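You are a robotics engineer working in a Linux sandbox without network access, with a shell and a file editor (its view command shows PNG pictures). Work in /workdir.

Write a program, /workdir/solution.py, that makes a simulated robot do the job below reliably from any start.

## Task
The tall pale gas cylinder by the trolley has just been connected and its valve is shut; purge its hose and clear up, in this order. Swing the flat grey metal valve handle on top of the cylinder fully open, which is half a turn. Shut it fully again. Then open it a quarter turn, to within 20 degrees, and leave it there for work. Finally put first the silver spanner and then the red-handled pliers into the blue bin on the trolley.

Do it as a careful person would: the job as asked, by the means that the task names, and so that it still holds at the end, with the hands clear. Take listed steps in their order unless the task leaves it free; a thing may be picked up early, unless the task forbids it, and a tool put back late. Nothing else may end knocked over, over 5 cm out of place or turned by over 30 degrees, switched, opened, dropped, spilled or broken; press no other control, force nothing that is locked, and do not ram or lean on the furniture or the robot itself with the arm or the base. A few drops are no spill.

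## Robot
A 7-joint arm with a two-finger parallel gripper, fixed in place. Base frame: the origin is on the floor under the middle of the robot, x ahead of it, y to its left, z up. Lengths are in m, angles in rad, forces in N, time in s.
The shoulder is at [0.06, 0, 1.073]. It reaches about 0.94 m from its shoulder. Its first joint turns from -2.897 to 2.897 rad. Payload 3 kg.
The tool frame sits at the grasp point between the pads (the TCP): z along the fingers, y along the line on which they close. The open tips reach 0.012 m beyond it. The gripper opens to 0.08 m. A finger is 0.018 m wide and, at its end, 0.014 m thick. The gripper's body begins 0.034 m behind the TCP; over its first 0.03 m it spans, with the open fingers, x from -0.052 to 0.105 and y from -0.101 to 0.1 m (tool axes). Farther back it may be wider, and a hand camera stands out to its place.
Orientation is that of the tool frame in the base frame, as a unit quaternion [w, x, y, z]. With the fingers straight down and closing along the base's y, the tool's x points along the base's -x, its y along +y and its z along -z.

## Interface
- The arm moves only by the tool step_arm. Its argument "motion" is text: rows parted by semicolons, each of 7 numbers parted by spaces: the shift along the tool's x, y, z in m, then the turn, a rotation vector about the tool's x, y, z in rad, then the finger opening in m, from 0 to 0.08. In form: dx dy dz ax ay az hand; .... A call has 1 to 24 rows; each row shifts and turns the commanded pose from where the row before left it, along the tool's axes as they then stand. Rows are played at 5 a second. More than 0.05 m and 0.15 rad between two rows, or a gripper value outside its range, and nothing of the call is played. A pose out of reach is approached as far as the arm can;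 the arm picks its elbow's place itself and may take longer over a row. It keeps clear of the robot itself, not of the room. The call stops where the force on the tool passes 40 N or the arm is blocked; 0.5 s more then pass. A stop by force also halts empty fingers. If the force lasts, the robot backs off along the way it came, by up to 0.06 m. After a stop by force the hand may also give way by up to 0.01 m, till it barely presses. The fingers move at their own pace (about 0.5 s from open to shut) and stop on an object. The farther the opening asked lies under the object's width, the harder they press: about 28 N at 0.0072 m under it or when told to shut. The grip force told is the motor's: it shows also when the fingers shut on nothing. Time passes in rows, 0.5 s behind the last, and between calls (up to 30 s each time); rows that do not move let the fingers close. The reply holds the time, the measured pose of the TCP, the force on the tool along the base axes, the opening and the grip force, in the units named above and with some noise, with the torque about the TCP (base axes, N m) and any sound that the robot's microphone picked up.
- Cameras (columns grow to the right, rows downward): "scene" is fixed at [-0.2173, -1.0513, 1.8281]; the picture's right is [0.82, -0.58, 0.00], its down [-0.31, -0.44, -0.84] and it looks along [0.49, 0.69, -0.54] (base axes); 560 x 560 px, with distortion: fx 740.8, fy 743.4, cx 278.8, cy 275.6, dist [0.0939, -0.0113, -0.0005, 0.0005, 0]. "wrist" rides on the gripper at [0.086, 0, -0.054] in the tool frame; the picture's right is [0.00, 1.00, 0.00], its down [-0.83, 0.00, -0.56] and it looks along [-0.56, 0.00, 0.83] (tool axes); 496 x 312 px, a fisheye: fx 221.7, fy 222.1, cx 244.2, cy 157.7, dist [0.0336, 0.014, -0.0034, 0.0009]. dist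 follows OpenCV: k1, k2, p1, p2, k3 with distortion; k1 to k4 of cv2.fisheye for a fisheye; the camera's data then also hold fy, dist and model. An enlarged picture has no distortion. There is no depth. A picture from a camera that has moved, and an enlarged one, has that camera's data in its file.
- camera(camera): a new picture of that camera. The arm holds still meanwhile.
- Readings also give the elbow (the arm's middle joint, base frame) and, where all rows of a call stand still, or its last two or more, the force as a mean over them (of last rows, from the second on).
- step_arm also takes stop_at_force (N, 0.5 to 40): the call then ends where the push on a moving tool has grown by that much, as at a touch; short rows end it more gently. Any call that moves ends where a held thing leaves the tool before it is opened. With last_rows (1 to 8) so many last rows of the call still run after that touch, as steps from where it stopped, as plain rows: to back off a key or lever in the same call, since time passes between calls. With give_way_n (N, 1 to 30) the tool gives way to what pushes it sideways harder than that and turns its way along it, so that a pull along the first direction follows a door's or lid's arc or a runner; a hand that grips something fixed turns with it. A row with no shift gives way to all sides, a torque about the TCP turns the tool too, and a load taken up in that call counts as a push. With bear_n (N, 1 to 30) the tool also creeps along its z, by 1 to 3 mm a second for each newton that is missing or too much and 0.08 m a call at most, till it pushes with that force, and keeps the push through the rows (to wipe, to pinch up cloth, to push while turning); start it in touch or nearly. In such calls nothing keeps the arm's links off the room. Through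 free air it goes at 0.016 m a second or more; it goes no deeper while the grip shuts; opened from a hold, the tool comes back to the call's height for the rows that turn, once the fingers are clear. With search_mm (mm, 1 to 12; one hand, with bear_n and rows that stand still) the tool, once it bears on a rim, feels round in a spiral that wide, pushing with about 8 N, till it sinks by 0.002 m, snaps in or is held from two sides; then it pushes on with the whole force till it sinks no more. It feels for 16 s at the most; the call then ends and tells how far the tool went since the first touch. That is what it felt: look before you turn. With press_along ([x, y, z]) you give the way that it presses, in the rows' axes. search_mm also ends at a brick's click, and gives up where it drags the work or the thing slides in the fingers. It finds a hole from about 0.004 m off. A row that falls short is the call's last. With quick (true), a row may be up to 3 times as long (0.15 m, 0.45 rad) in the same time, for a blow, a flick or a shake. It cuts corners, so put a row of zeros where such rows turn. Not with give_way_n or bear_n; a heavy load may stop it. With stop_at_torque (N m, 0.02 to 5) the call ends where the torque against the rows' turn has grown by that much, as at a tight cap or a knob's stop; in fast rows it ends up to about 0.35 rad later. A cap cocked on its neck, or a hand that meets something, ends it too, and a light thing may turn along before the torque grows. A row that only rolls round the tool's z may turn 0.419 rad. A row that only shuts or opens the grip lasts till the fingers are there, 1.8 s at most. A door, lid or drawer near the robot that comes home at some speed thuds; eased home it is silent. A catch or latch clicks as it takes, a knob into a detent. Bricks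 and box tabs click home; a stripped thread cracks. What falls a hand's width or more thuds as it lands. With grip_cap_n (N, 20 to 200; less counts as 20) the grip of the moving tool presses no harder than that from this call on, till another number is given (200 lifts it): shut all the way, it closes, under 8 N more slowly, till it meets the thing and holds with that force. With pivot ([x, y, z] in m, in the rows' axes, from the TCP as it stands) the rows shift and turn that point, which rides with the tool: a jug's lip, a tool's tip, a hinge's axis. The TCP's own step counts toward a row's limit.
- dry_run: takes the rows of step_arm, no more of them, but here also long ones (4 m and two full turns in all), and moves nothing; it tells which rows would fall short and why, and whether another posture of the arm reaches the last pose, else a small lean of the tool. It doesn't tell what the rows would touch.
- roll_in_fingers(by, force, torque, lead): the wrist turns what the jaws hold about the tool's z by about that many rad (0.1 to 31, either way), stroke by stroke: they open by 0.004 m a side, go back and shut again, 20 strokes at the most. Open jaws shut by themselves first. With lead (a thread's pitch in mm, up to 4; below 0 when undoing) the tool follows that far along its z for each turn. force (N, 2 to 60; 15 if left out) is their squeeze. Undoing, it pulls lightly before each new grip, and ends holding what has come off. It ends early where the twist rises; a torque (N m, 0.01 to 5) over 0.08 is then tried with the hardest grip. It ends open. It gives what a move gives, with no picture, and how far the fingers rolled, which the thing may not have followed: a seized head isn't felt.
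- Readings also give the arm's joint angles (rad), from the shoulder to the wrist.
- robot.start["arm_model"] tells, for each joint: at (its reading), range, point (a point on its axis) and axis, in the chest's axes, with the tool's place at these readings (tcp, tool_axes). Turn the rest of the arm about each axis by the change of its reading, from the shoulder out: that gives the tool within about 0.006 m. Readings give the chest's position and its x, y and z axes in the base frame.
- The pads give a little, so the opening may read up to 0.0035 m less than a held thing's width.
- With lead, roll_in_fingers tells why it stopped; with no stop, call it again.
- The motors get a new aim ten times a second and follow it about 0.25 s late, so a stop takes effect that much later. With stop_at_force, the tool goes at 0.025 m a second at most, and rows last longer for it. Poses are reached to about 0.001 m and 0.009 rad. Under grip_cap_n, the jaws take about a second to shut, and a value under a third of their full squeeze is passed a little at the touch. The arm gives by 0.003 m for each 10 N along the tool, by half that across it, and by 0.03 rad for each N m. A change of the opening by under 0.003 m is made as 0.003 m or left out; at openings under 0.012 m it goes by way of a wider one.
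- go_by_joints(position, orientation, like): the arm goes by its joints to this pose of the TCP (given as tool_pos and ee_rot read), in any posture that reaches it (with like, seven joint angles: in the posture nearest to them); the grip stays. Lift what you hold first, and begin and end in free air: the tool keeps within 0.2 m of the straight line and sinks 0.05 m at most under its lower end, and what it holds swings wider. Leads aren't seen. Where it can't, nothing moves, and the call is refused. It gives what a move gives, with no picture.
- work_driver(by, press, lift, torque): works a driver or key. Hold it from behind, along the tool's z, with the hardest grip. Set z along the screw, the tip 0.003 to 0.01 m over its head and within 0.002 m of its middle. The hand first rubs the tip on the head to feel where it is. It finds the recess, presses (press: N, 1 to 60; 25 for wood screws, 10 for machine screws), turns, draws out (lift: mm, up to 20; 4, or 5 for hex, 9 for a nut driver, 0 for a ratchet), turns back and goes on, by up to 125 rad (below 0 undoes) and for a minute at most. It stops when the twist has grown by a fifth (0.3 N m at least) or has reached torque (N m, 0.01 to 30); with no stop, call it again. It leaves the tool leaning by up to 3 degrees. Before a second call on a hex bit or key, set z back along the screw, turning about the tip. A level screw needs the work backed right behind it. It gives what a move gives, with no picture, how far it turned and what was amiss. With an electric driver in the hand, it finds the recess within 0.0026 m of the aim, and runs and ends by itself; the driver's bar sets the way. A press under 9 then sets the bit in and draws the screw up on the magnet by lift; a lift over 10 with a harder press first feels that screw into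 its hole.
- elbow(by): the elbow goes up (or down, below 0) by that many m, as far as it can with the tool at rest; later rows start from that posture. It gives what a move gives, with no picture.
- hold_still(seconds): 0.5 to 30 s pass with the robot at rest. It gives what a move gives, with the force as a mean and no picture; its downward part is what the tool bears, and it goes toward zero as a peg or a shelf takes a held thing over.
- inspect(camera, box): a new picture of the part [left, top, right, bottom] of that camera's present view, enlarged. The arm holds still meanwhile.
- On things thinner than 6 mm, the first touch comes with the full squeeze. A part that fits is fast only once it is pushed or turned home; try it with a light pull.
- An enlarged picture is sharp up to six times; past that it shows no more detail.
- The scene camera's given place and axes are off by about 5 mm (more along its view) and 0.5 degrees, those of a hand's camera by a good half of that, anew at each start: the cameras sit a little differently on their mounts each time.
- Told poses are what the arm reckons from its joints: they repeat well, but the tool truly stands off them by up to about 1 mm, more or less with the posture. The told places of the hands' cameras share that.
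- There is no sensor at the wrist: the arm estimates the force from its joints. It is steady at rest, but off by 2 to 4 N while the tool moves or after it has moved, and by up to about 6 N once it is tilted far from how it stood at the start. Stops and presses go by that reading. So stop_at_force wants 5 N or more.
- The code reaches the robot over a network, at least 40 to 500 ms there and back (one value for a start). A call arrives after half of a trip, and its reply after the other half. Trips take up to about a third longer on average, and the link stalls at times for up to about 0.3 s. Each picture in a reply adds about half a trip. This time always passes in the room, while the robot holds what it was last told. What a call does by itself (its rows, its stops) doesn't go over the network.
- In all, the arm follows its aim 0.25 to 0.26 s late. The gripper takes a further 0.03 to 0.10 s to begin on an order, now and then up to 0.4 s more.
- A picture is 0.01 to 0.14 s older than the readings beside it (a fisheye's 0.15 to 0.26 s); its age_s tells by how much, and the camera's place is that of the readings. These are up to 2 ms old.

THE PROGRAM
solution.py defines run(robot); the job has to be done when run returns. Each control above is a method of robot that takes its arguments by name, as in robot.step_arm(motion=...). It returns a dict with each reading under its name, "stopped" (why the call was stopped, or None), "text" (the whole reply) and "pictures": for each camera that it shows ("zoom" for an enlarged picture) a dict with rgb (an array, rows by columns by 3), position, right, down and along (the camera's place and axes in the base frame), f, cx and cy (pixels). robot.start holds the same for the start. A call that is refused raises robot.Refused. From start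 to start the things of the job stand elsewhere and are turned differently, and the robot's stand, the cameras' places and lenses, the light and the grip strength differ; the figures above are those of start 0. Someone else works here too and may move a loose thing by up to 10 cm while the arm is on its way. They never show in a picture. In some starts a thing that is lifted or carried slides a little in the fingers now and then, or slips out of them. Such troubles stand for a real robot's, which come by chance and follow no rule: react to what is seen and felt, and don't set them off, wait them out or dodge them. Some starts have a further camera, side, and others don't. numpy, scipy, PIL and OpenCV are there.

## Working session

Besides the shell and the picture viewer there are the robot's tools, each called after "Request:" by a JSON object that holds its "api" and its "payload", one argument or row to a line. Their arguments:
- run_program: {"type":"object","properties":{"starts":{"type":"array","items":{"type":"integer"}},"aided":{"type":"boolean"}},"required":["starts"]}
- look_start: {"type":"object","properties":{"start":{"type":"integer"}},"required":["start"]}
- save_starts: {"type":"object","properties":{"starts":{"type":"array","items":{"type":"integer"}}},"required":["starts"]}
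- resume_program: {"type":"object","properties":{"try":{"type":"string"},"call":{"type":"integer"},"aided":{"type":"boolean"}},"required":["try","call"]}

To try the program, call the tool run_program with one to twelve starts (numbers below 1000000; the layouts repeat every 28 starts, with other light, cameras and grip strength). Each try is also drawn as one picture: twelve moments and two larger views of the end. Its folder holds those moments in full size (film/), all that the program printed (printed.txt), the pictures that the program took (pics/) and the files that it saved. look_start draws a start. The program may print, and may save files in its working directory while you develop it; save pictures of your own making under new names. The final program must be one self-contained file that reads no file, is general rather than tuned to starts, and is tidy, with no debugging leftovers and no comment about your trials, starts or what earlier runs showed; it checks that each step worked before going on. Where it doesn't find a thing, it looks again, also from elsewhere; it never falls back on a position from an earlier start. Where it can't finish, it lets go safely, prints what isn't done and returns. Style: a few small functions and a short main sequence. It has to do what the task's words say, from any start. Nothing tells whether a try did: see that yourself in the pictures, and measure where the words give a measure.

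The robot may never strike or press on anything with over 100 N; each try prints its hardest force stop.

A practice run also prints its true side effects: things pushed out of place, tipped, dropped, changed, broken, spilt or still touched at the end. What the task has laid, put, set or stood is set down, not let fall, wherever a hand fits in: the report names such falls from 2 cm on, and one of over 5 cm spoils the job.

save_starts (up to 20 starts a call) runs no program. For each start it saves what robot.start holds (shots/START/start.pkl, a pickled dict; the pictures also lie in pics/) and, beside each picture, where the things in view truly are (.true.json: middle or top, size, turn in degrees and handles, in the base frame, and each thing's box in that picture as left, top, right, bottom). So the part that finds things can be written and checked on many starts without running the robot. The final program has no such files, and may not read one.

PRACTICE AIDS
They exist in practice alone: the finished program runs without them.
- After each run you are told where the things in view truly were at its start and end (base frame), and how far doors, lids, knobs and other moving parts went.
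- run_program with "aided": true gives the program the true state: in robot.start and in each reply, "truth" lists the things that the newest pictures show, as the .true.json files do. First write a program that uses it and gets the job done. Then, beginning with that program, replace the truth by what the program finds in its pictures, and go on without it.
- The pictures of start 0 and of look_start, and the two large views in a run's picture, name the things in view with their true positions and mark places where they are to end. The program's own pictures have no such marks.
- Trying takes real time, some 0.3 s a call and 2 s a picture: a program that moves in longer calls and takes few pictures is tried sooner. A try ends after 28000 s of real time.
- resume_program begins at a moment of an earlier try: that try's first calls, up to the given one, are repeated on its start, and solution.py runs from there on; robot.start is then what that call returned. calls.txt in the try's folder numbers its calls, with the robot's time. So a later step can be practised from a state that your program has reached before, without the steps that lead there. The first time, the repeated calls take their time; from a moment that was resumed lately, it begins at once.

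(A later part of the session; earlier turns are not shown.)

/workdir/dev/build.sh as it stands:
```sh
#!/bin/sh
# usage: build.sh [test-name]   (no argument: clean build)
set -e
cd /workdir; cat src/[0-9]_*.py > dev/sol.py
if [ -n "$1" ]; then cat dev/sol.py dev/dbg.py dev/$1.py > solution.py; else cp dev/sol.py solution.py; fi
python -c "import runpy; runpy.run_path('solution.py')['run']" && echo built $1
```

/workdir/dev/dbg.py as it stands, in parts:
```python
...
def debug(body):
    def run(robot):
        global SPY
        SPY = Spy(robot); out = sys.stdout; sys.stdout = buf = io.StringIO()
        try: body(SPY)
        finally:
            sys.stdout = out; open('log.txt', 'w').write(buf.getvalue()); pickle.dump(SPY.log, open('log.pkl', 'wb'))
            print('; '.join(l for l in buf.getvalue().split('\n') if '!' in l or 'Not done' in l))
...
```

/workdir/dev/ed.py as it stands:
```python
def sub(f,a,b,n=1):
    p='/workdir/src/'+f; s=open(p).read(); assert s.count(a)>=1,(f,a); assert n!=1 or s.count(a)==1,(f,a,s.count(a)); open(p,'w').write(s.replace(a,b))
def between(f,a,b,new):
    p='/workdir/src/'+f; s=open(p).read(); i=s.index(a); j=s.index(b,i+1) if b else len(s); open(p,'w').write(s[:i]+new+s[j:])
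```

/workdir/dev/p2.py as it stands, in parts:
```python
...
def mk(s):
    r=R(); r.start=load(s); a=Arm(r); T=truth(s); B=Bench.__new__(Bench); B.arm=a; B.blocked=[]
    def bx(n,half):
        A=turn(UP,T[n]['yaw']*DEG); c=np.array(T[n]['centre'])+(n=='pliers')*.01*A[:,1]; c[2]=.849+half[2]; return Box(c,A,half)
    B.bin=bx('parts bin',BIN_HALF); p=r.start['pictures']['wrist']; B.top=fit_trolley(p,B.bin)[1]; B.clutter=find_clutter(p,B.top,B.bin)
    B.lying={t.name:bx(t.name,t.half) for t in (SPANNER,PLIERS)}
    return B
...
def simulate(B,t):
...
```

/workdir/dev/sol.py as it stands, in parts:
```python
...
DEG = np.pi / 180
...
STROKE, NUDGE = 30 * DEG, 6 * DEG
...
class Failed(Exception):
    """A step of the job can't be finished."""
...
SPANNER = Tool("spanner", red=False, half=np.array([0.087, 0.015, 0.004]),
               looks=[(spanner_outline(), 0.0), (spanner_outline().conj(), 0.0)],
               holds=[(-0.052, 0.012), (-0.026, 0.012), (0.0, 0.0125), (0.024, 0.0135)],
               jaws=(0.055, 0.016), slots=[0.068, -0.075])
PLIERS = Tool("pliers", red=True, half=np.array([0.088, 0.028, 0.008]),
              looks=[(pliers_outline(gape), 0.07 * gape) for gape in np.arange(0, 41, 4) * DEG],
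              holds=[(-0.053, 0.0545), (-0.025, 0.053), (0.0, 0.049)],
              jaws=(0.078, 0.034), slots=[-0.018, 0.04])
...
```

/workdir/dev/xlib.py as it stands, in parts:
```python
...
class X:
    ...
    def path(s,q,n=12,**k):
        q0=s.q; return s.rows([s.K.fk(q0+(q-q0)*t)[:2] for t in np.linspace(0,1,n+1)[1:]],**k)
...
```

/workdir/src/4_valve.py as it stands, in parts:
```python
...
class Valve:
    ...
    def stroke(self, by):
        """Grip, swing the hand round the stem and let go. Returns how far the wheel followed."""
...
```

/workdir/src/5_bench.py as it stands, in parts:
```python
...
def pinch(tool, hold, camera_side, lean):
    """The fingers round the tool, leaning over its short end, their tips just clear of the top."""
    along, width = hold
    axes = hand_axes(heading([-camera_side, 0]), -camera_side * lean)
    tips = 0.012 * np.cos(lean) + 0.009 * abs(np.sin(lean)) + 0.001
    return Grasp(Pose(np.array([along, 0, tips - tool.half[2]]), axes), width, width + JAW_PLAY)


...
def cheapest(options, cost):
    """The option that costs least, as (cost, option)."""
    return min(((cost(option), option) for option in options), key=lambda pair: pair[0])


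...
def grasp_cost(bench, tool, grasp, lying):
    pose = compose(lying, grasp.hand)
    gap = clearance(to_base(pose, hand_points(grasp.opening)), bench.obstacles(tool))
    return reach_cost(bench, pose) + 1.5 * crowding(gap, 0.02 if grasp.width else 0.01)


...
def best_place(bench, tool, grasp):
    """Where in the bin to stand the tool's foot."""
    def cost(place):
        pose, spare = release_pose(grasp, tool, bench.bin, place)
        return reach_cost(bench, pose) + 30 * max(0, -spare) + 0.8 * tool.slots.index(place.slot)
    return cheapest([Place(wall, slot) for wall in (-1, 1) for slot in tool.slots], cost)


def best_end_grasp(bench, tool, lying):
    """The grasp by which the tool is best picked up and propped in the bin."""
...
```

Request:
{"api": "run_program", "payload": {
  "starts": [71,72,73,74,75,76,77,78,79,81,82,83],
  "aided": true
}}

```text
start 71: the program crashed; ended at 269 s after 160 calls; force stops 0; side effects: none; picture: runs/028_start71/film.png
truly, at the start (base frame, m): gas cylinder valve middle [0.632, -0.42, 1.391], turned to 0.0 degrees (shut 0.0, open 180.0); spanner middle [0.461, 0.137, 0.853], turned -40.0 degrees; parts bin middle [0.21, 0.549, 0.911], turned -164.0 degrees; pliers middle [0.375, 0.031, 0.857], turned 109.0 degrees
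truly, at the end (base frame, m): gas cylinder valve middle [0.632, -0.42, 1.391], turned to 90.0 degrees (shut 0.0, open 180.0); spanner middle [0.461, 0.137, 0.853], turned -40.0 degrees; parts bin middle [0.21, 0.549, 0.911], turned -164.0 degrees; pliers middle [0.375, 0.031, 0.857], turned 109.0 degrees
truly, parts that move: gas cylinder valve turns from 0 (shut) to 180 (open) degrees: 0 at the start, 0 to 180 on the way, 90 at the end
purge_hose ! #153
Traceback (most recent call last):
  File "solution.py", line 1175, in run
    try: body(SPY)
         ~~~~^^^^^
  File "solution.py", line 1106, in run
    stow(bench, SPANNER, others=[PLIERS])
    ~~~~^^^^^^^^^^^^^^^^^^^^^^^^^^^^^^^^^
  File "solution.py", line 1083, in stow
    advance(bench, tool)
    ~~~~~~~^^^^^^^^^^^^^
  File "solution.py", line 1060, in advance
    end_cost, end_grasp = (np.inf, None) if spread else best_end_grasp(bench, tool, lying)
                                                        ~~~~~~~~~~~~~~^^^^^^^^^^^^^^^^^^^^
  File "solution.py", line 876, in best_end_grasp
    return cheapest([pinch(tool, tool.holds[0], side, lean * DEG) for side, lean in stances], cost)
  File "solution.py", line 821, in cheapest
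    return min(((cost(option), option) for option in options), key=lambda pair: pair[0])
  File "solution.py", line 821, in <genexpr>
    return min(((cost(option), option) for option in options), key=lambda pair: pair[0])
                 ~~~~^^^^^^^^
  File "solution.py", line 873, in cost
    return (grasp_cost(bench, tool, grasp, lying) + best_place(bench, tool, grasp)[0]
                                                    ~~~~~~~~~~^^^^^^^^^^^^^^^^^^^^
  File "solution.py", line 866, in best_place
    return cheapest([Place(wall, slot) for wall in (-1, 1) for slot in tool.slots], cost)
  File "solution.py", line 821, in cheapest
    return min(((cost(option), option) for option in options), key=lambda pair: pair[0])
  File "solution.py", line 821, in <genexpr>
    return min(((cost(option), option) for option in options), key=lambda pair: pair[0])
                 ~~~~^^^^^^^^
  File "solution.py", line 864, in cost
    pose, spare = release_pose(grasp, tool, bench.bin, place)
                  ~~~~~~~~~~~~^^^^^^^^^^^^^^^^^^^^^^^^^^^^^^^
  File "solution.py", line 816, in release_pose
    return pose, z[over_rim].min() - BIN_HALF[2] - 0.004
                 ~~~~~~~~~~~~~~~^^
ValueError: zero-size array to reduction operation minimum which has no identity

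start 72: the program crashed; ended at 240 s after 148 calls; force stops 0; side effects: none; picture: runs/028_start72/film.png
truly, at the start (base frame, m): gas cylinder valve middle [0.703, -0.42, 1.391], turned to 0.0 degrees (shut 0.0, open 180.0); spanner middle [0.594, 0.069, 0.853], turned -18.0 degrees; parts bin middle [0.244, 0.274, 0.911], turned -2.0 degrees; pliers middle [0.435, -0.006, 0.857], turned -37.0 degrees
truly, at the end (base frame, m): gas cylinder valve middle [0.703, -0.42, 1.391], turned to 90.1 degrees (shut 0.0, open 180.0); spanner middle [0.594, 0.069, 0.853], turned -18.0 degrees; parts bin middle [0.244, 0.274, 0.911], turned -2.0 degrees; pliers middle [0.435, -0.006, 0.857], turned -37.0 degrees
truly, parts that move: gas cylinder valve turns from 0 (shut) to 180 (open) degrees: 0 at the start, 0 to 180 on the way, 90.1 at the end
purge_hose ! #141
Traceback (most recent call last):
  File "solution.py", line 1175, in run
    try: body(SPY)
         ~~~~^^^^^
  File "solution.py", line 1106, in run
    stow(bench, SPANNER, others=[PLIERS])
    ~~~~^^^^^^^^^^^^^^^^^^^^^^^^^^^^^^^^^
  File "solution.py", line 1083, in stow
    advance(bench, tool)
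    ~~~~~~~^^^^^^^^^^^^^
  File "solution.py", line 1060, in advance
    end_cost, end_grasp = (np.inf, None) if spread else best_end_grasp(bench, tool, lying)
                                                        ~~~~~~~~~~~~~~^^^^^^^^^^^^^^^^^^^^
  File "solution.py", line 876, in best_end_grasp
    return cheapest([pinch(tool, tool.holds[0], side, lean * DEG) for side, lean in stances], cost)
  File "solution.py", line 821, in cheapest
    return min(((cost(option), option) for option in options), key=lambda pair: pair[0])
  File "solution.py", line 821, in <genexpr>
    return min(((cost(option), option) for option in options), key=lambda pair: pair[0])
                 ~~~~^^^^^^^^
  File "solution.py", line 873, in cost
    return (grasp_cost(bench, tool, grasp, lying) + best_place(bench, tool, grasp)[0]
                                                    ~~~~~~~~~~^^^^^^^^^^^^^^^^^^^^
  File "solution.py", line 866, in best_place
    return cheapest([Place(wall, slot) for wall in (-1, 1) for slot in tool.slots], cost)
  File "solution.py", line 821, in cheapest
    return min(((cost(option), option) for option in options), key=lambda pair: pair[0])
  File "solution.py", line 821, in <genexpr>
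    return min(((cost(option), option) for option in options), key=lambda pair: pair[0])
                 ~~~~^^^^^^^^
  File "solution.py", line 864, in cost
    pose, spare = release_pose(grasp, tool, bench.bin, place)
                  ~~~~~~~~~~~~^^^^^^^^^^^^^^^^^^^^^^^^^^^^^^^
  File "solution.py", line 816, in release_pose
    return pose, z[over_rim].min() - BIN_HALF[2] - 0.004
                 ~~~~~~~~~~~~~~~^^
ValueError: zero-size array to reduction operation minimum which has no identity

start 73: the program crashed; ended at 276 s after 166 calls; force stops 0; side effects: none; picture: runs/028_start73/film.png
truly, at the start (base frame, m): gas cylinder valve middle [0.668, -0.456, 1.391], turned to 0.0 degrees (shut 0.0, open 180.0); spanner middle [0.687, 0.159, 0.853], turned -65.0 degrees; parts bin middle [0.477, 0.496, 0.911], turned -3.0 degrees; pliers middle [0.451, 0.136, 0.857], turned -60.0 degrees
truly, at the end (base frame, m): gas cylinder valve middle [0.668, -0.456, 1.391], turned to 90.2 degrees (shut 0.0, open 180.0); spanner middle [0.687, 0.159, 0.853], turned -65.0 degrees; parts bin middle [0.477, 0.496, 0.911], turned -3.0 degrees; pliers middle [0.451, 0.136, 0.857], turned -60.0 degrees
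truly, parts that move: gas cylinder valve turns from 0 (shut) to 180 (open) degrees: 0 at the start, 0 to 180 on the way, 90.2 at the end
purge_hose ! #159
Traceback (most recent call last):
  File "solution.py", line 1175, in run
    try: body(SPY)
         ~~~~^^^^^
  File "solution.py", line 1106, in run
    stow(bench, SPANNER, others=[PLIERS])
    ~~~~^^^^^^^^^^^^^^^^^^^^^^^^^^^^^^^^^
  File "solution.py", line 1083, in stow
    advance(bench, tool)
    ~~~~~~~^^^^^^^^^^^^^
  File "solution.py", line 1060, in advance
    end_cost, end_grasp = (np.inf, None) if spread else best_end_grasp(bench, tool, lying)
                                                        ~~~~~~~~~~~~~~^^^^^^^^^^^^^^^^^^^^
  File "solution.py", line 876, in best_end_grasp
    return cheapest([pinch(tool, tool.holds[0], side, lean * DEG) for side, lean in stances], cost)
  File "solution.py", line 821, in cheapest
    return min(((cost(option), option) for option in options), key=lambda pair: pair[0])
  File "solution.py", line 821, in <genexpr>
    return min(((cost(option), option) for option in options), key=lambda pair: pair[0])
                 ~~~~^^^^^^^^
  File "solution.py", line 873, in cost
    return (grasp_cost(bench, tool, grasp, lying) + best_place(bench, tool, grasp)[0]
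                                                    ~~~~~~~~~~^^^^^^^^^^^^^^^^^^^^
  File "solution.py", line 866, in best_place
    return cheapest([Place(wall, slot) for wall in (-1, 1) for slot in tool.slots], cost)
  File "solution.py", line 821, in cheapest
    return min(((cost(option), option) for option in options), key=lambda pair: pair[0])
  File "solution.py", line 821, in <genexpr>
    return min(((cost(option), option) for option in options), key=lambda pair: pair[0])
                 ~~~~^^^^^^^^
  File "solution.py", line 864, in cost
    pose, spare = release_pose(grasp, tool, bench.bin, place)
                  ~~~~~~~~~~~~^^^^^^^^^^^^^^^^^^^^^^^^^^^^^^^
  File "solution.py", line 816, in release_pose
    return pose, z[over_rim].min() - BIN_HALF[2] - 0.004
                 ~~~~~~~~~~~~~~~^^
ValueError: zero-size array to reduction operation minimum which has no identity

start 74: the program crashed; ended at 256 s after 154 calls; force stops 0; side effects: none; picture: runs/028_start74/film.png
truly, at the start (base frame, m): gas cylinder valve middle [0.703, -0.42, 1.391], turned to 0.0 degrees (shut 0.0, open 180.0); spanner middle [0.591, 0.187, 0.853], turned -52.0 degrees; parts bin middle [0.285, 0.383, 0.911], turned -155.0 degrees; pliers middle [0.474, 0.115, 0.857], turned -39.0 degrees
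truly, at the end (base frame, m): gas cylinder valve middle [0.703, -0.42, 1.391], turned to 89.8 degrees (shut 0.0, open 180.0); spanner middle [0.591, 0.187, 0.853], turned -52.0 degrees; parts bin middle [0.285, 0.383, 0.911], turned -155.0 degrees; pliers middle [0.474, 0.115, 0.857], turned -39.0 degrees
truly, parts that move: gas cylinder valve turns from 0 (shut) to 180 (open) degrees: 0 at the start, 0 to 180 on the way, 89.8 at the end
purge_hose ! #147
Traceback (most recent call last):
  File "solution.py", line 1175, in run
    try: body(SPY)
         ~~~~^^^^^
  File "solution.py", line 1106, in run
    stow(bench, SPANNER, others=[PLIERS])
    ~~~~^^^^^^^^^^^^^^^^^^^^^^^^^^^^^^^^^
  File "solution.py", line 1083, in stow
    advance(bench, tool)
    ~~~~~~~^^^^^^^^^^^^^
  File "solution.py", line 1060, in advance
    end_cost, end_grasp = (np.inf, None) if spread else best_end_grasp(bench, tool, lying)
                                                        ~~~~~~~~~~~~~~^^^^^^^^^^^^^^^^^^^^
  File "solution.py", line 876, in best_end_grasp
    return cheapest([pinch(tool, tool.holds[0], side, lean * DEG) for side, lean in stances], cost)
  File "solution.py", line 821, in cheapest
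    return min(((cost(option), option) for option in options), key=lambda pair: pair[0])
  File "solution.py", line 821, in <genexpr>
    return min(((cost(option), option) for option in options), key=lambda pair: pair[0])
                 ~~~~^^^^^^^^
  File "solution.py", line 873, in cost
    return (grasp_cost(bench, tool, grasp, lying) + best_place(bench, tool, grasp)[0]
                                                    ~~~~~~~~~~^^^^^^^^^^^^^^^^^^^^
  File "solution.py", line 866, in best_place
    return cheapest([Place(wall, slot) for wall in (-1, 1) for slot in tool.slots], cost)
  File "solution.py", line 821, in cheapest
    return min(((cost(option), option) for option in options), key=lambda pair: pair[0])
  File "solution.py", line 821, in <genexpr>
    return min(((cost(option), option) for option in options), key=lambda pair: pair[0])
                 ~~~~^^^^^^^^
  File "solution.py", line 864, in cost
    pose, spare = release_pose(grasp, tool, bench.bin, place)
                  ~~~~~~~~~~~~^^^^^^^^^^^^^^^^^^^^^^^^^^^^^^^
  File "solution.py", line 816, in release_pose
    return pose, z[over_rim].min() - BIN_HALF[2] - 0.004
                 ~~~~~~~~~~~~~~~^^
ValueError: zero-size array to reduction operation minimum which has no identity

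start 75: the program crashed; ended at 312 s after 172 calls; force stops 0; side effects: none; picture: runs/028_start75/film.png
truly, at the start (base frame, m): gas cylinder valve middle [0.703, -0.42, 1.391], turned to 0.0 degrees (shut 0.0, open 180.0); spanner middle [0.629, 0.307, 0.853], turned -68.0 degrees; parts bin middle [0.489, 0.551, 0.911], turned 160.0 degrees; pliers middle [0.551, 0.198, 0.857], turned 135.0 degrees
truly, at the end (base frame, m): gas cylinder valve middle [0.703, -0.42, 1.391], turned to 89.8 degrees (shut 0.0, open 180.0); spanner middle [0.629, 0.307, 0.853], turned -68.0 degrees; parts bin middle [0.489, 0.551, 0.911], turned 160.0 degrees; pliers middle [0.551, 0.198, 0.857], turned 135.0 degrees
truly, parts that move: gas cylinder valve turns from 0 (shut) to 180 (open) degrees: 0 at the start, 0 to 180 on the way, 89.8 at the end
purge_hose ! #165
Traceback (most recent call last):
  File "solution.py", line 1175, in run
    try: body(SPY)
         ~~~~^^^^^
  File "solution.py", line 1106, in run
    stow(bench, SPANNER, others=[PLIERS])
    ~~~~^^^^^^^^^^^^^^^^^^^^^^^^^^^^^^^^^
  File "solution.py", line 1083, in stow
    advance(bench, tool)
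    ~~~~~~~^^^^^^^^^^^^^
  File "solution.py", line 1060, in advance
    end_cost, end_grasp = (np.inf, None) if spread else best_end_grasp(bench, tool, lying)
                                                        ~~~~~~~~~~~~~~^^^^^^^^^^^^^^^^^^^^
  File "solution.py", line 876, in best_end_grasp
    return cheapest([pinch(tool, tool.holds[0], side, lean * DEG) for side, lean in stances], cost)
  File "solution.py", line 821, in cheapest
    return min(((cost(option), option) for option in options), key=lambda pair: pair[0])
  File "solution.py", line 821, in <genexpr>
    return min(((cost(option), option) for option in options), key=lambda pair: pair[0])
                 ~~~~^^^^^^^^
  File "solution.py", line 873, in cost
    return (grasp_cost(bench, tool, grasp, lying) + best_place(bench, tool, grasp)[0]
                                                    ~~~~~~~~~~^^^^^^^^^^^^^^^^^^^^
  File "solution.py", line 866, in best_place
    return cheapest([Place(wall, slot) for wall in (-1, 1) for slot in tool.slots], cost)
  File "solution.py", line 821, in cheapest
    return min(((cost(option), option) for option in options), key=lambda pair: pair[0])
  File "solution.py", line 821, in <genexpr>
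    return min(((cost(option), option) for option in options), key=lambda pair: pair[0])
                 ~~~~^^^^^^^^
  File "solution.py", line 864, in cost
    pose, spare = release_pose(grasp, tool, bench.bin, place)
                  ~~~~~~~~~~~~^^^^^^^^^^^^^^^^^^^^^^^^^^^^^^^
  File "solution.py", line 816, in release_pose
    return pose, z[over_rim].min() - BIN_HALF[2] - 0.004
                 ~~~~~~~~~~~~~~~^^
ValueError: zero-size array to reduction operation minimum which has no identity

start 76: the program crashed; ended at 279 s after 154 calls; force stops 0; side effects: none; picture: runs/028_start76/film.png
truly, at the start (base frame, m): gas cylinder valve middle [0.668, -0.456, 1.391], turned to 0.0 degrees (shut 0.0, open 180.0); spanner middle [0.53, 0.15, 0.853], turned 9.0 degrees; parts bin middle [0.338, 0.356, 0.911], turned 48.0 degrees; pliers middle [0.505, -0.051, 0.857], turned -60.0 degrees
truly, at the end (base frame, m): gas cylinder valve middle [0.668, -0.456, 1.391], turned to 90.0 degrees (shut 0.0, open 180.0); spanner middle [0.53, 0.15, 0.853], turned 9.0 degrees; parts bin middle [0.338, 0.356, 0.911], turned 48.0 degrees; pliers middle [0.505, -0.051, 0.857], turned -60.0 degrees
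truly, parts that move: gas cylinder valve turns from 0 (shut) to 180 (open) degrees: 0 at the start, 0 to 180 on the way, 90 at the end
purge_hose ! #147
Traceback (most recent call last):
  File "solution.py", line 1175, in run
    try: body(SPY)
         ~~~~^^^^^
  File "solution.py", line 1106, in run
    stow(bench, SPANNER, others=[PLIERS])
    ~~~~^^^^^^^^^^^^^^^^^^^^^^^^^^^^^^^^^
  File "solution.py", line 1083, in stow
    advance(bench, tool)
    ~~~~~~~^^^^^^^^^^^^^
  File "solution.py", line 1060, in advance
    end_cost, end_grasp = (np.inf, None) if spread else best_end_grasp(bench, tool, lying)
                                                        ~~~~~~~~~~~~~~^^^^^^^^^^^^^^^^^^^^
  File "solution.py", line 876, in best_end_grasp
    return cheapest([pinch(tool, tool.holds[0], side, lean * DEG) for side, lean in stances], cost)
  File "solution.py", line 821, in cheapest
    return min(((cost(option), option) for option in options), key=lambda pair: pair[0])
  File "solution.py", line 821, in <genexpr>
    return min(((cost(option), option) for option in options), key=lambda pair: pair[0])
                 ~~~~^^^^^^^^
  File "solution.py", line 873, in cost
    return (grasp_cost(bench, tool, grasp, lying) + best_place(bench, tool, grasp)[0]
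                                                    ~~~~~~~~~~^^^^^^^^^^^^^^^^^^^^
  File "solution.py", line 866, in best_place
    return cheapest([Place(wall, slot) for wall in (-1, 1) for slot in tool.slots], cost)
  File "solution.py", line 821, in cheapest
    return min(((cost(option), option) for option in options), key=lambda pair: pair[0])
  File "solution.py", line 821, in <genexpr>
    return min(((cost(option), option) for option in options), key=lambda pair: pair[0])
                 ~~~~^^^^^^^^
  File "solution.py", line 864, in cost
    pose, spare = release_pose(grasp, tool, bench.bin, place)
                  ~~~~~~~~~~~~^^^^^^^^^^^^^^^^^^^^^^^^^^^^^^^
  File "solution.py", line 816, in release_pose
    return pose, z[over_rim].min() - BIN_HALF[2] - 0.004
                 ~~~~~~~~~~~~~~~^^
ValueError: zero-size array to reduction operation minimum which has no identity

start 77: the program crashed; ended at 238 s after 154 calls; force stops 0; side effects: none; picture: runs/028_start77/film.png
truly, at the start (base frame, m): gas cylinder valve middle [0.668, -0.456, 1.391], turned to 0.0 degrees (shut 0.0, open 180.0); spanner middle [0.693, 0.219, 0.853], turned -42.0 degrees; parts bin middle [0.571, 0.503, 0.911], turned -26.0 degrees; pliers middle [0.519, 0.129, 0.857], turned -53.0 degrees
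truly, at the end (base frame, m): gas cylinder valve middle [0.668, -0.456, 1.391], turned to 90.7 degrees (shut 0.0, open 180.0); spanner middle [0.693, 0.219, 0.853], turned -42.0 degrees; parts bin middle [0.571, 0.503, 0.911], turned -26.0 degrees; pliers middle [0.519, 0.129, 0.857], turned -53.0 degrees
truly, parts that move: gas cylinder valve turns from 0 (shut) to 180 (open) degrees: 0 at the start, 0 to 180 on the way, 90.7 at the end
purge_hose ! #147
Traceback (most recent call last):
  File "solution.py", line 1175, in run
    try: body(SPY)
         ~~~~^^^^^
  File "solution.py", line 1106, in run
    stow(bench, SPANNER, others=[PLIERS])
    ~~~~^^^^^^^^^^^^^^^^^^^^^^^^^^^^^^^^^
  File "solution.py", line 1083, in stow
    advance(bench, tool)
    ~~~~~~~^^^^^^^^^^^^^
  File "solution.py", line 1060, in advance
    end_cost, end_grasp = (np.inf, None) if spread else best_end_grasp(bench, tool, lying)
                                                        ~~~~~~~~~~~~~~^^^^^^^^^^^^^^^^^^^^
  File "solution.py", line 876, in best_end_grasp
    return cheapest([pinch(tool, tool.holds[0], side, lean * DEG) for side, lean in stances], cost)
  File "solution.py", line 821, in cheapest
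    return min(((cost(option), option) for option in options), key=lambda pair: pair[0])
  File "solution.py", line 821, in <genexpr>
    return min(((cost(option), option) for option in options), key=lambda pair: pair[0])
                 ~~~~^^^^^^^^
  File "solution.py", line 873, in cost
    return (grasp_cost(bench, tool, grasp, lying) + best_place(bench, tool, grasp)[0]
                                                    ~~~~~~~~~~^^^^^^^^^^^^^^^^^^^^
  File "solution.py", line 866, in best_place
    return cheapest([Place(wall, slot) for wall in (-1, 1) for slot in tool.slots], cost)
  File "solution.py", line 821, in cheapest
    return min(((cost(option), option) for option in options), key=lambda pair: pair[0])
  File "solution.py", line 821, in <genexpr>
    return min(((cost(option), option) for option in options), key=lambda pair: pair[0])
                 ~~~~^^^^^^^^
  File "solution.py", line 864, in cost
    pose, spare = release_pose(grasp, tool, bench.bin, place)
                  ~~~~~~~~~~~~^^^^^^^^^^^^^^^^^^^^^^^^^^^^^^^
  File "solution.py", line 816, in release_pose
    return pose, z[over_rim].min() - BIN_HALF[2] - 0.004
                 ~~~~~~~~~~~~~~~^^
ValueError: zero-size array to reduction operation minimum which has no identity

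start 78: the program crashed; ended at 285 s after 154 calls; force stops 1, the hardest at 40 N; side effects: none; picture: runs/028_start78/film.png
truly, at the start (base frame, m): gas cylinder valve middle [0.1, -0.844, 1.391], turned to 0.0 degrees (shut 0.0, open 180.0); spanner middle [0.292, -0.39, 0.853], turned 62.0 degrees; parts bin middle [0.62, -0.119, 0.911], turned 68.0 degrees; pliers middle [0.44, -0.371, 0.857], turned 88.0 degrees
truly, at the end (base frame, m): gas cylinder valve middle [0.1, -0.844, 1.391], turned to 88.1 degrees (shut 0.0, open 180.0); spanner middle [0.292, -0.39, 0.853], turned 62.0 degrees; parts bin middle [0.62, -0.119, 0.911], turned 68.0 degrees; pliers middle [0.44, -0.371, 0.857], turned 88.0 degrees
truly, parts that move: gas cylinder valve turns from 0 (shut) to 180 (open) degrees: 0 at the start, 0 to 180 on the way, 88.1 at the end
 [-1.9, -0.2, -0.6]; purge_hose ! #147
Traceback (most recent call last):
  File "solution.py", line 1175, in run
    try: body(SPY)
         ~~~~^^^^^
  File "solution.py", line 1106, in run
    stow(bench, SPANNER, others=[PLIERS])
    ~~~~^^^^^^^^^^^^^^^^^^^^^^^^^^^^^^^^^
  File "solution.py", line 1083, in stow
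    advance(bench, tool)
    ~~~~~~~^^^^^^^^^^^^^
  File "solution.py", line 1060, in advance
    end_cost, end_grasp = (np.inf, None) if spread else best_end_grasp(bench, tool, lying)
                                                        ~~~~~~~~~~~~~~^^^^^^^^^^^^^^^^^^^^
  File "solution.py", line 876, in best_end_grasp
    return cheapest([pinch(tool, tool.holds[0], side, lean * DEG) for side, lean in stances], cost)
  File "solution.py", line 821, in cheapest
    return min(((cost(option), option) for option in options), key=lambda pair: pair[0])
  File "solution.py", line 821, in <genexpr>
    return min(((cost(option), option) for option in options), key=lambda pair: pair[0])
                 ~~~~^^^^^^^^
  File "solution.py", line 873, in cost
    return (grasp_cost(bench, tool, grasp, lying) + best_place(bench, tool, grasp)[0]
                                                    ~~~~~~~~~~^^^^^^^^^^^^^^^^^^^^
  File "solution.py", line 866, in best_place
    return cheapest([Place(wall, slot) for wall in (-1, 1) for slot in tool.slots], cost)
  File "solution.py", line 821, in cheapest
    return min(((cost(option), option) for option in options), key=lambda pair: pair[0])
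  File "solution.py", line 821, in <genexpr>
    return min(((cost(option), option) for option in options), key=lambda pair: pair[0])
                 ~~~~^^^^^^^^
  File "solution.py", line 864, in cost
    pose, spare = release_pose(grasp, tool, bench.bin, place)
                  ~~~~~~~~~~~~^^^^^^^^^^^^^^^^^^^^^^^^^^^^^^^
  File "solution.py", line 816, in release_pose
    return pose, z[over_rim].min() - BIN_HALF[2] - 0.004
                 ~~~~~~~~~~~~~~~^^
ValueError: zero-size array to reduction operation minimum which has no identity

start 79: the program crashed; ended at 269 s after 148 calls; force stops 0; side effects: none; picture: runs/028_start79/film.png
truly, at the start (base frame, m): gas cylinder valve middle [0.526, -0.456, 1.391], turned to 0.0 degrees (shut 0.0, open 180.0); spanner middle [0.373, 0.228, 0.853], turned 163.0 degrees; parts bin middle [0.161, 0.325, 0.911], turned -134.0 degrees; pliers middle [0.368, 0.092, 0.857], turned 134.0 degrees
truly, at the end (base frame, m): gas cylinder valve middle [0.526, -0.456, 1.391], turned to 89.0 degrees (shut 0.0, open 180.0); spanner middle [0.373, 0.228, 0.853], turned 163.0 degrees; parts bin middle [0.161, 0.325, 0.911], turned -134.0 degrees; pliers middle [0.368, 0.092, 0.857], turned 134.0 degrees
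truly, parts that move: gas cylinder valve turns from 0 (shut) to 180 (open) degrees: 0 at the start, 0 to 180 on the way, 89 at the end
purge_hose ! #141
Traceback (most recent call last):
  File "solution.py", line 1175, in run
    try: body(SPY)
         ~~~~^^^^^
  File "solution.py", line 1106, in run
    stow(bench, SPANNER, others=[PLIERS])
    ~~~~^^^^^^^^^^^^^^^^^^^^^^^^^^^^^^^^^
  File "solution.py", line 1083, in stow
    advance(bench, tool)
    ~~~~~~~^^^^^^^^^^^^^
  File "solution.py", line 1060, in advance
    end_cost, end_grasp = (np.inf, None) if spread else best_end_grasp(bench, tool, lying)
                                                        ~~~~~~~~~~~~~~^^^^^^^^^^^^^^^^^^^^
  File "solution.py", line 876, in best_end_grasp
    return cheapest([pinch(tool, tool.holds[0], side, lean * DEG) for side, lean in stances], cost)
  File "solution.py", line 821, in cheapest
    return min(((cost(option), option) for option in options), key=lambda pair: pair[0])
  File "solution.py", line 821, in <genexpr>
    return min(((cost(option), option) for option in options), key=lambda pair: pair[0])
                 ~~~~^^^^^^^^
  File "solution.py", line 873, in cost
    return (grasp_cost(bench, tool, grasp, lying) + best_place(bench, tool, grasp)[0]
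                                                    ~~~~~~~~~~^^^^^^^^^^^^^^^^^^^^
  File "solution.py", line 866, in best_place
    return cheapest([Place(wall, slot) for wall in (-1, 1) for slot in tool.slots], cost)
  File "solution.py", line 821, in cheapest
    return min(((cost(option), option) for option in options), key=lambda pair: pair[0])
  File "solution.py", line 821, in <genexpr>
    return min(((cost(option), option) for option in options), key=lambda pair: pair[0])
                 ~~~~^^^^^^^^
  File "solution.py", line 864, in cost
    pose, spare = release_pose(grasp, tool, bench.bin, place)
                  ~~~~~~~~~~~~^^^^^^^^^^^^^^^^^^^^^^^^^^^^^^^
  File "solution.py", line 816, in release_pose
    return pose, z[over_rim].min() - BIN_HALF[2] - 0.004
                 ~~~~~~~~~~~~~~~^^
ValueError: zero-size array to reduction operation minimum which has no identity

start 81: the program crashed; ended at 237 s after 148 calls; force stops 0; side effects: none; picture: runs/028_start81/film.png
truly, at the start (base frame, m): gas cylinder valve middle [0.844, 0.2, 1.391], turned to 0.0 degrees (shut 0.0, open 180.0); spanner middle [0.384, 0.361, 0.853], turned -4.0 degrees; parts bin middle [-0.006, 0.414, 0.911], turned 79.0 degrees; pliers middle [0.205, 0.346, 0.857], turned -121.0 degrees
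truly, at the end (base frame, m): gas cylinder valve middle [0.844, 0.2, 1.391], turned to 89.1 degrees (shut 0.0, open 180.0); spanner middle [0.384, 0.361, 0.853], turned -4.0 degrees; parts bin middle [-0.006, 0.414, 0.911], turned 79.0 degrees; pliers middle [0.205, 0.346, 0.857], turned -121.0 degrees
truly, parts that move: gas cylinder valve turns from 0 (shut) to 180 (open) degrees: 0 at the start, 0 to 180 on the way, 89.1 at the end
purge_hose ! #141
Traceback (most recent call last):
  File "solution.py", line 1175, in run
    try: body(SPY)
         ~~~~^^^^^
  File "solution.py", line 1106, in run
    stow(bench, SPANNER, others=[PLIERS])
    ~~~~^^^^^^^^^^^^^^^^^^^^^^^^^^^^^^^^^
  File "solution.py", line 1083, in stow
    advance(bench, tool)
    ~~~~~~~^^^^^^^^^^^^^
  File "solution.py", line 1060, in advance
    end_cost, end_grasp = (np.inf, None) if spread else best_end_grasp(bench, tool, lying)
                                                        ~~~~~~~~~~~~~~^^^^^^^^^^^^^^^^^^^^
  File "solution.py", line 876, in best_end_grasp
    return cheapest([pinch(tool, tool.holds[0], side, lean * DEG) for side, lean in stances], cost)
  File "solution.py", line 821, in cheapest
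    return min(((cost(option), option) for option in options), key=lambda pair: pair[0])
  File "solution.py", line 821, in <genexpr>
    return min(((cost(option), option) for option in options), key=lambda pair: pair[0])
                 ~~~~^^^^^^^^
  File "solution.py", line 873, in cost
    return (grasp_cost(bench, tool, grasp, lying) + best_place(bench, tool, grasp)[0]
                                                    ~~~~~~~~~~^^^^^^^^^^^^^^^^^^^^
  File "solution.py", line 866, in best_place
    return cheapest([Place(wall, slot) for wall in (-1, 1) for slot in tool.slots], cost)
  File "solution.py", line 821, in cheapest
    return min(((cost(option), option) for option in options), key=lambda pair: pair[0])
  File "solution.py", line 821, in <genexpr>
    return min(((cost(option), option) for option in options), key=lambda pair: pair[0])
                 ~~~~^^^^^^^^
  File "solution.py", line 864, in cost
    pose, spare = release_pose(grasp, tool, bench.bin, place)
                  ~~~~~~~~~~~~^^^^^^^^^^^^^^^^^^^^^^^^^^^^^^^
  File "solution.py", line 816, in release_pose
    return pose, z[over_rim].min() - BIN_HALF[2] - 0.004
                 ~~~~~~~~~~~~~~~^^
ValueError: zero-size array to reduction operation minimum which has no identity

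start 82: the program crashed; ended at 260 s after 160 calls; force stops 0; side effects: none; picture: runs/028_start82/film.png
truly, at the start (base frame, m): gas cylinder valve middle [0.703, -0.42, 1.391], turned to 0.0 degrees (shut 0.0, open 180.0); spanner middle [0.65, 0.192, 0.853], turned 155.0 degrees; parts bin middle [0.532, 0.421, 0.911], turned -121.0 degrees; pliers middle [0.534, 0.182, 0.857], turned 135.0 degrees
truly, at the end (base frame, m): gas cylinder valve middle [0.703, -0.42, 1.391], turned to 90.4 degrees (shut 0.0, open 180.0); spanner middle [0.65, 0.192, 0.853], turned 155.0 degrees; parts bin middle [0.532, 0.421, 0.911], turned -121.0 degrees; pliers middle [0.534, 0.182, 0.857], turned 135.0 degrees
truly, parts that move: gas cylinder valve turns from 0 (shut) to 180 (open) degrees: 0 at the start, 0 to 180 on the way, 90.4 at the end
purge_hose ! #153
Traceback (most recent call last):
  File "solution.py", line 1175, in run
    try: body(SPY)
         ~~~~^^^^^
  File "solution.py", line 1106, in run
    stow(bench, SPANNER, others=[PLIERS])
    ~~~~^^^^^^^^^^^^^^^^^^^^^^^^^^^^^^^^^
  File "solution.py", line 1083, in stow
    advance(bench, tool)
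    ~~~~~~~^^^^^^^^^^^^^
  File "solution.py", line 1060, in advance
    end_cost, end_grasp = (np.inf, None) if spread else best_end_grasp(bench, tool, lying)
                                                        ~~~~~~~~~~~~~~^^^^^^^^^^^^^^^^^^^^
  File "solution.py", line 876, in best_end_grasp
    return cheapest([pinch(tool, tool.holds[0], side, lean * DEG) for side, lean in stances], cost)
  File "solution.py", line 821, in cheapest
    return min(((cost(option), option) for option in options), key=lambda pair: pair[0])
  File "solution.py", line 821, in <genexpr>
    return min(((cost(option), option) for option in options), key=lambda pair: pair[0])
                 ~~~~^^^^^^^^
  File "solution.py", line 873, in cost
    return (grasp_cost(bench, tool, grasp, lying) + best_place(bench, tool, grasp)[0]
                                                    ~~~~~~~~~~^^^^^^^^^^^^^^^^^^^^
  File "solution.py", line 866, in best_place
    return cheapest([Place(wall, slot) for wall in (-1, 1) for slot in tool.slots], cost)
  File "solution.py", line 821, in cheapest
    return min(((cost(option), option) for option in options), key=lambda pair: pair[0])
  File "solution.py", line 821, in <genexpr>
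    return min(((cost(option), option) for option in options), key=lambda pair: pair[0])
                 ~~~~^^^^^^^^
  File "solution.py", line 864, in cost
    pose, spare = release_pose(grasp, tool, bench.bin, place)
                  ~~~~~~~~~~~~^^^^^^^^^^^^^^^^^^^^^^^^^^^^^^^
  File "solution.py", line 816, in release_pose
    return pose, z[over_rim].min() - BIN_HALF[2] - 0.004
                 ~~~~~~~~~~~~~~~^^
ValueError: zero-size array to reduction operation minimum which has no identity

start 83: the program crashed; ended at 240 s after 154 calls; force stops 0; side effects: none; picture: runs/028_start83/film.png
truly, at the start (base frame, m): gas cylinder valve middle [0.1, -0.844, 1.391], turned to 0.0 degrees (shut 0.0, open 180.0); spanner middle [0.605, -0.424, 0.853], turned -111.0 degrees; parts bin middle [0.609, -0.074, 0.911], turned -30.0 degrees; pliers middle [0.444, -0.359, 0.857], turned 91.0 degrees
truly, at the end (base frame, m): gas cylinder valve middle [0.1, -0.844, 1.391], turned to 89.2 degrees (shut 0.0, open 180.0); spanner middle [0.605, -0.424, 0.853], turned -111.0 degrees; parts bin middle [0.609, -0.074, 0.911], turned -30.0 degrees; pliers middle [0.444, -0.359, 0.857], turned 91.0 degrees
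truly, parts that move: gas cylinder valve turns from 0 (shut) to 180 (open) degrees: 0 at the start, 0 to 180 on the way, 89.2 at the end
purge_hose ! #147
Traceback (most recent call last):
  File "solution.py", line 1175, in run
    try: body(SPY)
         ~~~~^^^^^
  File "solution.py", line 1106, in run
    stow(bench, SPANNER, others=[PLIERS])
    ~~~~^^^^^^^^^^^^^^^^^^^^^^^^^^^^^^^^^
  File "solution.py", line 1083, in stow
    advance(bench, tool)
    ~~~~~~~^^^^^^^^^^^^^
  File "solution.py", line 1060, in advance
    end_cost, end_grasp = (np.inf, None) if spread else best_end_grasp(bench, tool, lying)
                                                        ~~~~~~~~~~~~~~^^^^^^^^^^^^^^^^^^^^
  File "solution.py", line 876, in best_end_grasp
    return cheapest([pinch(tool, tool.holds[0], side, lean * DEG) for side, lean in stances], cost)
  File "solution.py", line 821, in cheapest
    return min(((cost(option), option) for option in options), key=lambda pair: pair[0])
  File "solution.py", line 821, in <genexpr>
    return min(((cost(option), option) for option in options), key=lambda pair: pair[0])
                 ~~~~^^^^^^^^
  File "solution.py", line 873, in cost
    return (grasp_cost(bench, tool, grasp, lying) + best_place(bench, tool, grasp)[0]
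                                                    ~~~~~~~~~~^^^^^^^^^^^^^^^^^^^^
  File "solution.py", line 866, in best_place
    return cheapest([Place(wall, slot) for wall in (-1, 1) for slot in tool.slots], cost)
  File "solution.py", line 821, in cheapest
    return min(((cost(option), option) for option in options), key=lambda pair: pair[0])
  File "solution.py", line 821, in <genexpr>
    return min(((cost(option), option) for option in options), key=lambda pair: pair[0])
                 ~~~~^^^^^^^^
  File "solution.py", line 864, in cost
    pose, spare = release_pose(grasp, tool, bench.bin, place)
                  ~~~~~~~~~~~~^^^^^^^^^^^^^^^^^^^^^^^^^^^^^^^
  File "solution.py", line 816, in release_pose
    return pose, z[over_rim].min() - BIN_HALF[2] - 0.004
                 ~~~~~~~~~~~~~~~^^
ValueError: zero-size array to reduction operation minimum which has no identity
```

```bash
cd /workdir && sed -i 's/z\[over_rim\].min() - /z[over_rim].min(initial=np.inf) - /' src/5_bench.py && python - <<'E'
p='/workdir/dev/dbg.py'; s=open(p).read()
s=s.replace("        finally:\n","        except Exception:\n            import traceback; print('!CRASH', traceback.format_exc()[-400:].replace('\\n', ' '))\n        finally:\n")
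open(p,'w').write(s)
E
dev/build.sh t4; for s in 73 75 78 82; do echo $s $(grep -E "^stroke|fit_wheel|^stop" runs/028_start$s/log.txt | awk '{ if($1=="stroke") printf "%s/%s ",$3,$4; else print }' | cut -c1-200); done; echo min spokes; cat runs/02[68]*/log.txt | grep fit_spokes | sort | head -3; cat runs/02[68]*/log.txt | grep fit_wheel | awk '{print $2}' | sort | tr '\n' ' '; cd dev; timeout 500 python p2.py 0 | awk '{ if ($4>0.35 || $3!="END") print }' | cut -c1-130
```

```text
built t4
73 fit_wheel 0.67 [ 0.681 -0.458 1.391] fit_wheel 0.64 [ 0.674 -0.454 1.391] fit_wheel 0.63 [ 0.674 -0.455 1.391] 29/33.0 28/24.8 29/29.0 29/20.3 22/20.4 23/24.0 23/21.1 9/6.9 6/-0.2 -29/-29.2 -29/-28.3 -29/-20.4 -24/-24.6 -24/-24.1 -23/-20.9 -26/-25.5 -8/-3.3 -6/-3.3 -6/-0.5 23/19.5 24/23.4 24/23.4 24/24.0
75 fit_wheel 0.65 [ 0.712 -0.424 1.391] fit_wheel 0.64 [ 0.705 -0.424 1.391] fit_wheel 0.60 [ 0.704 -0.424 1.391] 29/25.3 30/28.7 30/31.9 29/27.9 20/14.9 23/22.1 23/16.8 6/5.4 9/6.3 6/0.2 -29/-29.4 -29/-28.5 -29/-27.3 -29/-25.1 -21/-21.0 -21/-11.7 -15/-16.5 -14/-13.9 -8/-5.0 -6/-1.7 23/22.8 23/20.8 23/18.7 28/27.
78 fit_wheel 0.66 [ 0.094 -0.847 1.391] fit_wheel 0.59 [ 0.096 -0.847 1.391] fit_wheel 0.64 [ 0.096 -0.847 1.391] stop! 18 stopped in row 6: the force on the tool passed its limit at 40 N (the [0.0945, -0.8435, 1.393] [-1.9, -0.2, -0.6] 29/29.1 29/24.2 24/24.0 24/25.0 24/20.6 26/25.5 26/25.6 8/5.0 6/0.4 -29/-28.6 -29/-28.8 -29/-28.1 -29/-29.6 -29/-28.8 -29/-29.4 -8/-7.0 -6/0.2 23/23.3 22/22.3 23/22.2 23/20.5
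82 fit_wheel 0.61 [ 0.71 -0.42 1.391] fit_wheel 0.65 [ 0.704 -0.418 1.391] fit_wheel 0.64 [ 0.703 -0.418 1.391] 29/26.3 30/30.5 29/28.9 29/28.3 20/17.8 21/21.1 21/20.3 9/6.9 6/-0.6 -29/-28.2 -29/-28.6 -29/-29.2 -29/-23.6 -21/-20.6 -22/-20.8 -23/-22.5 -8/-6.3 -6/-0.2 23/22.2 23/22.9 23/22.3 23/23.5
min spokes
fit_spokes 0.50
fit_spokes 0.50
fit_spokes 0.50
0.57 0.57 0.58 0.59 0.59 0.59 0.59 0.60 0.60 0.60 0.60 0.61 0.61 0.61 0.61 0.61 0.62 0.62 0.62 0.62 0.62 0.62 0.63 0.63 0.63 0.63 0.63 0.63 0.63 0.63 0.63 0.63 0.64 0.64 0.64 0.64 0.64 0.64 0.64 0.64 0.64 0.64 0.64 0.65 0.65 0.65 0.65 0.65 0.65 0.65 0.65 0.65 0.66 0.66 0.66 0.66 0.66 0.66 0.66 0.66 0.66 0.66 0.66 0.66 0.66 0.67 0.67 0.67 0.67 0.67 0.67 0.68 2 sp LAY 4.98/0.00 (0.000 180 0) gap 0.025 > END 0.00 (-0.052 180 -12) 6s
2 pl END 0.44 (-0.053 180 0) 0s
3 sp LAY inf/0.00 (0.000 180 0) gap 0.025 > END 0.00 (-0.052 180 -12) 8s
3 pl LAY 1.28/0.15 (0.000 0 -20) gap 0.143 > END 0.00 (-0.053 180 0) 8s
4 sp LAY inf/0.34 (0.024 180 0) gap 0.011 > END 0.00 (-0.052 180 -12) 6s
5 pl LAY inf/0.00 (0.000 0 0) gap 0.031 > END 0.00 (-0.053 180 0) 6s
6 pl LAY inf/0.00 (0.000 180 0) gap 0.121 > END 0.00 (-0.053 180 0) 6s
7 pl LAY 2.45/0.00 (0.000 180 0) gap 0.036 > END 0.00 (-0.053 180 -12) 5s
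8 sp SLIDE 5.06/1.30/0.14 (-0.052 -90 -25) gap 0.021 room [ -9  19  49  79 106] > END 0.10 (-0.052 0 32) 5s
12 sp LAY inf/0.02 (0.000 0 -10) gap 0.020 > END 0.02 (-0.052 180 -12) 6s
13 sp LAY inf/0.04 (-0.026 0 -10) gap 0.020 > END 0.00 (-0.052 180 -12) 7s
13 pl LAY inf/0.00 (0.000 0 0) gap 0.127 > END 0.00 (-0.053 180 0) 7s
14 sp LAY inf/0.39 (0.024 180 20) gap 0.018 > END 0.00 (-0.052 180 -12) 6s
15 pl LAY inf/0.59 (-0.025 0 0) gap 0.212 > END 0.00 (-0.053 180 -12) 6s
16 pl END 0.44 (-0.053 180 0) 0s
18 sp SLIDE 2.43/2.47/0.06 (0.055 180 0) gap 0.012 room [12 19 25 29 17] > LAY 6.56/0.03 (0.024 180 0) gap 0.019 > END 0.00 (-0.05
21 sp SLIDE 2.38/0.63/0.03 (-0.026 -90 0) gap 0.042 room [21 31 42 53 63] > END 0.00 (-0.052 180 -12) 5s
22 sp LAY inf/0.00 (0.000 0 0) gap 0.032 > END 0.00 (-0.052 180 -12) 6s
22 pl LAY inf/0.00 (0.000 0 0) gap 0.050 > END 0.00 (-0.053 180 0) 6s
23 pl LAY inf/0.34 (-0.025 0 10) gap 0.120 > END 0.00 (-0.053 180 0) 7s
24 pl SLIDE inf/inf/0.00 (0.000 90 0) gap 0.010 room [22 33 44 54 66] > END 0.00 (-0.053 180 0) 4s
26 sp LAY inf/0.00 (0.000 0 0) gap 0.020 > END 0.00 (-0.052 180 -20) 8s
27 sp LAY 1.43/0.00 (0.000 180 0) gap 0.026 > END 0.00 (-0.052 180 -12) 6s
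27 pl LAY inf/0.00 (0.000 180 0) gap 0.146 > END 0.00 (-0.053 180 -12) 5s
```

```bash
cd /workdir && cat > /tmp/e4.py <<'E'
import sys; sys.path.insert(0,'/workdir/dev')
from ed import *
between('5_bench.py','def best_end_grasp','def handiest','''def best_end_grasp(bench, tool, lying):
    """The grasp by which the tool is best picked up and propped in the bin."""
    def cost(grasp):
        return grasp_cost(bench, tool, grasp, lying) + best_place(bench, tool, grasp)[0]
    stances = (1, 12), (1, 20), (1, 0), (-1, 32), (-1, 22)
    grasps = [pinch(tool, tool.holds[0], side, lean * DEG) for side, lean in stances]
    return cheapest(grasps, cost, rank_cost=0.04)


''')
between('5_bench.py','def cheapest','def crowding','''def cheapest(options, cost, rank_cost=0.0):
    """The option that costs least, as (cost, option); each may cost more than the one before."""
    return min(((cost(option) + rank * rank_cost, option) for rank, option in enumerate(options)),
               key=lambda pair: pair[0])


''')
between('4_valve.py','        for _ in range(8):','        raise Failed(f"the valve has no stop','''        in_vain = 0
        for _ in range(10):
            nudge = way * (NUDGE + np.clip(way * (angle - self.angle), 0, NUDGE) / 2)
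            in_vain = in_vain + 1 if way * self.stroke(nudge) < DEG else 0
            if abs(self.angle - angle) < 2.5 * DEG * min(in_vain, 4):
                return
''')
E
python /tmp/e4.py; dev/build.sh t4; for f in runs/02[68]*/log.txt; do grep ^stroke $f | awk '($3==6||$3==-6)&&($4<1.8&&$4>-1.8){printf "%s ",$5} END{printf "| "}'; done; cd dev; python - <<'E'
from p2 import *
for s in (7,21):
    B=mk(s)
    for t in (SPANNER,PLIERS): print(simulate(B,t)); del B.lying[t.name]
E
```

```text
built t4
179.7 -0.4 | 179.1 -0.5 | 179.4 -0.5 | 180.0 0.1 | 179.3 -0.6 | 180.0 -0.0 | 179.7 -0.3 | 179.9 -0.2 | 179.4 | 179.3 -0.7 | 179.7 -0.5 | 180.0 -0.2 | 179.7 -0.3 | 179.8 -0.5 | 179.4 -0.6 | 179.7 -0.0 | 179.7 -0.5 | 178.8 -1.1 | 179.4 | 179.3 -0.8 | 179.5 -0.1 | 180.0 -0.0 | 179.6 -0.2 | 180.0 0.0 | ['END 0.35 (-0.052 0 32)']
['LAY 2.53/0.00 (0.000 180 0) gap 0.036', 'END 0.00 (-0.053 180 -12)']
['SLIDE 2.38/0.63/0.03 (-0.026 -90 0) gap 0.042 room [21 31 42 53 63]', 'END 0.00 (-0.052 180 -12)']
['END 0.00 (-0.053 180 -12)']
```

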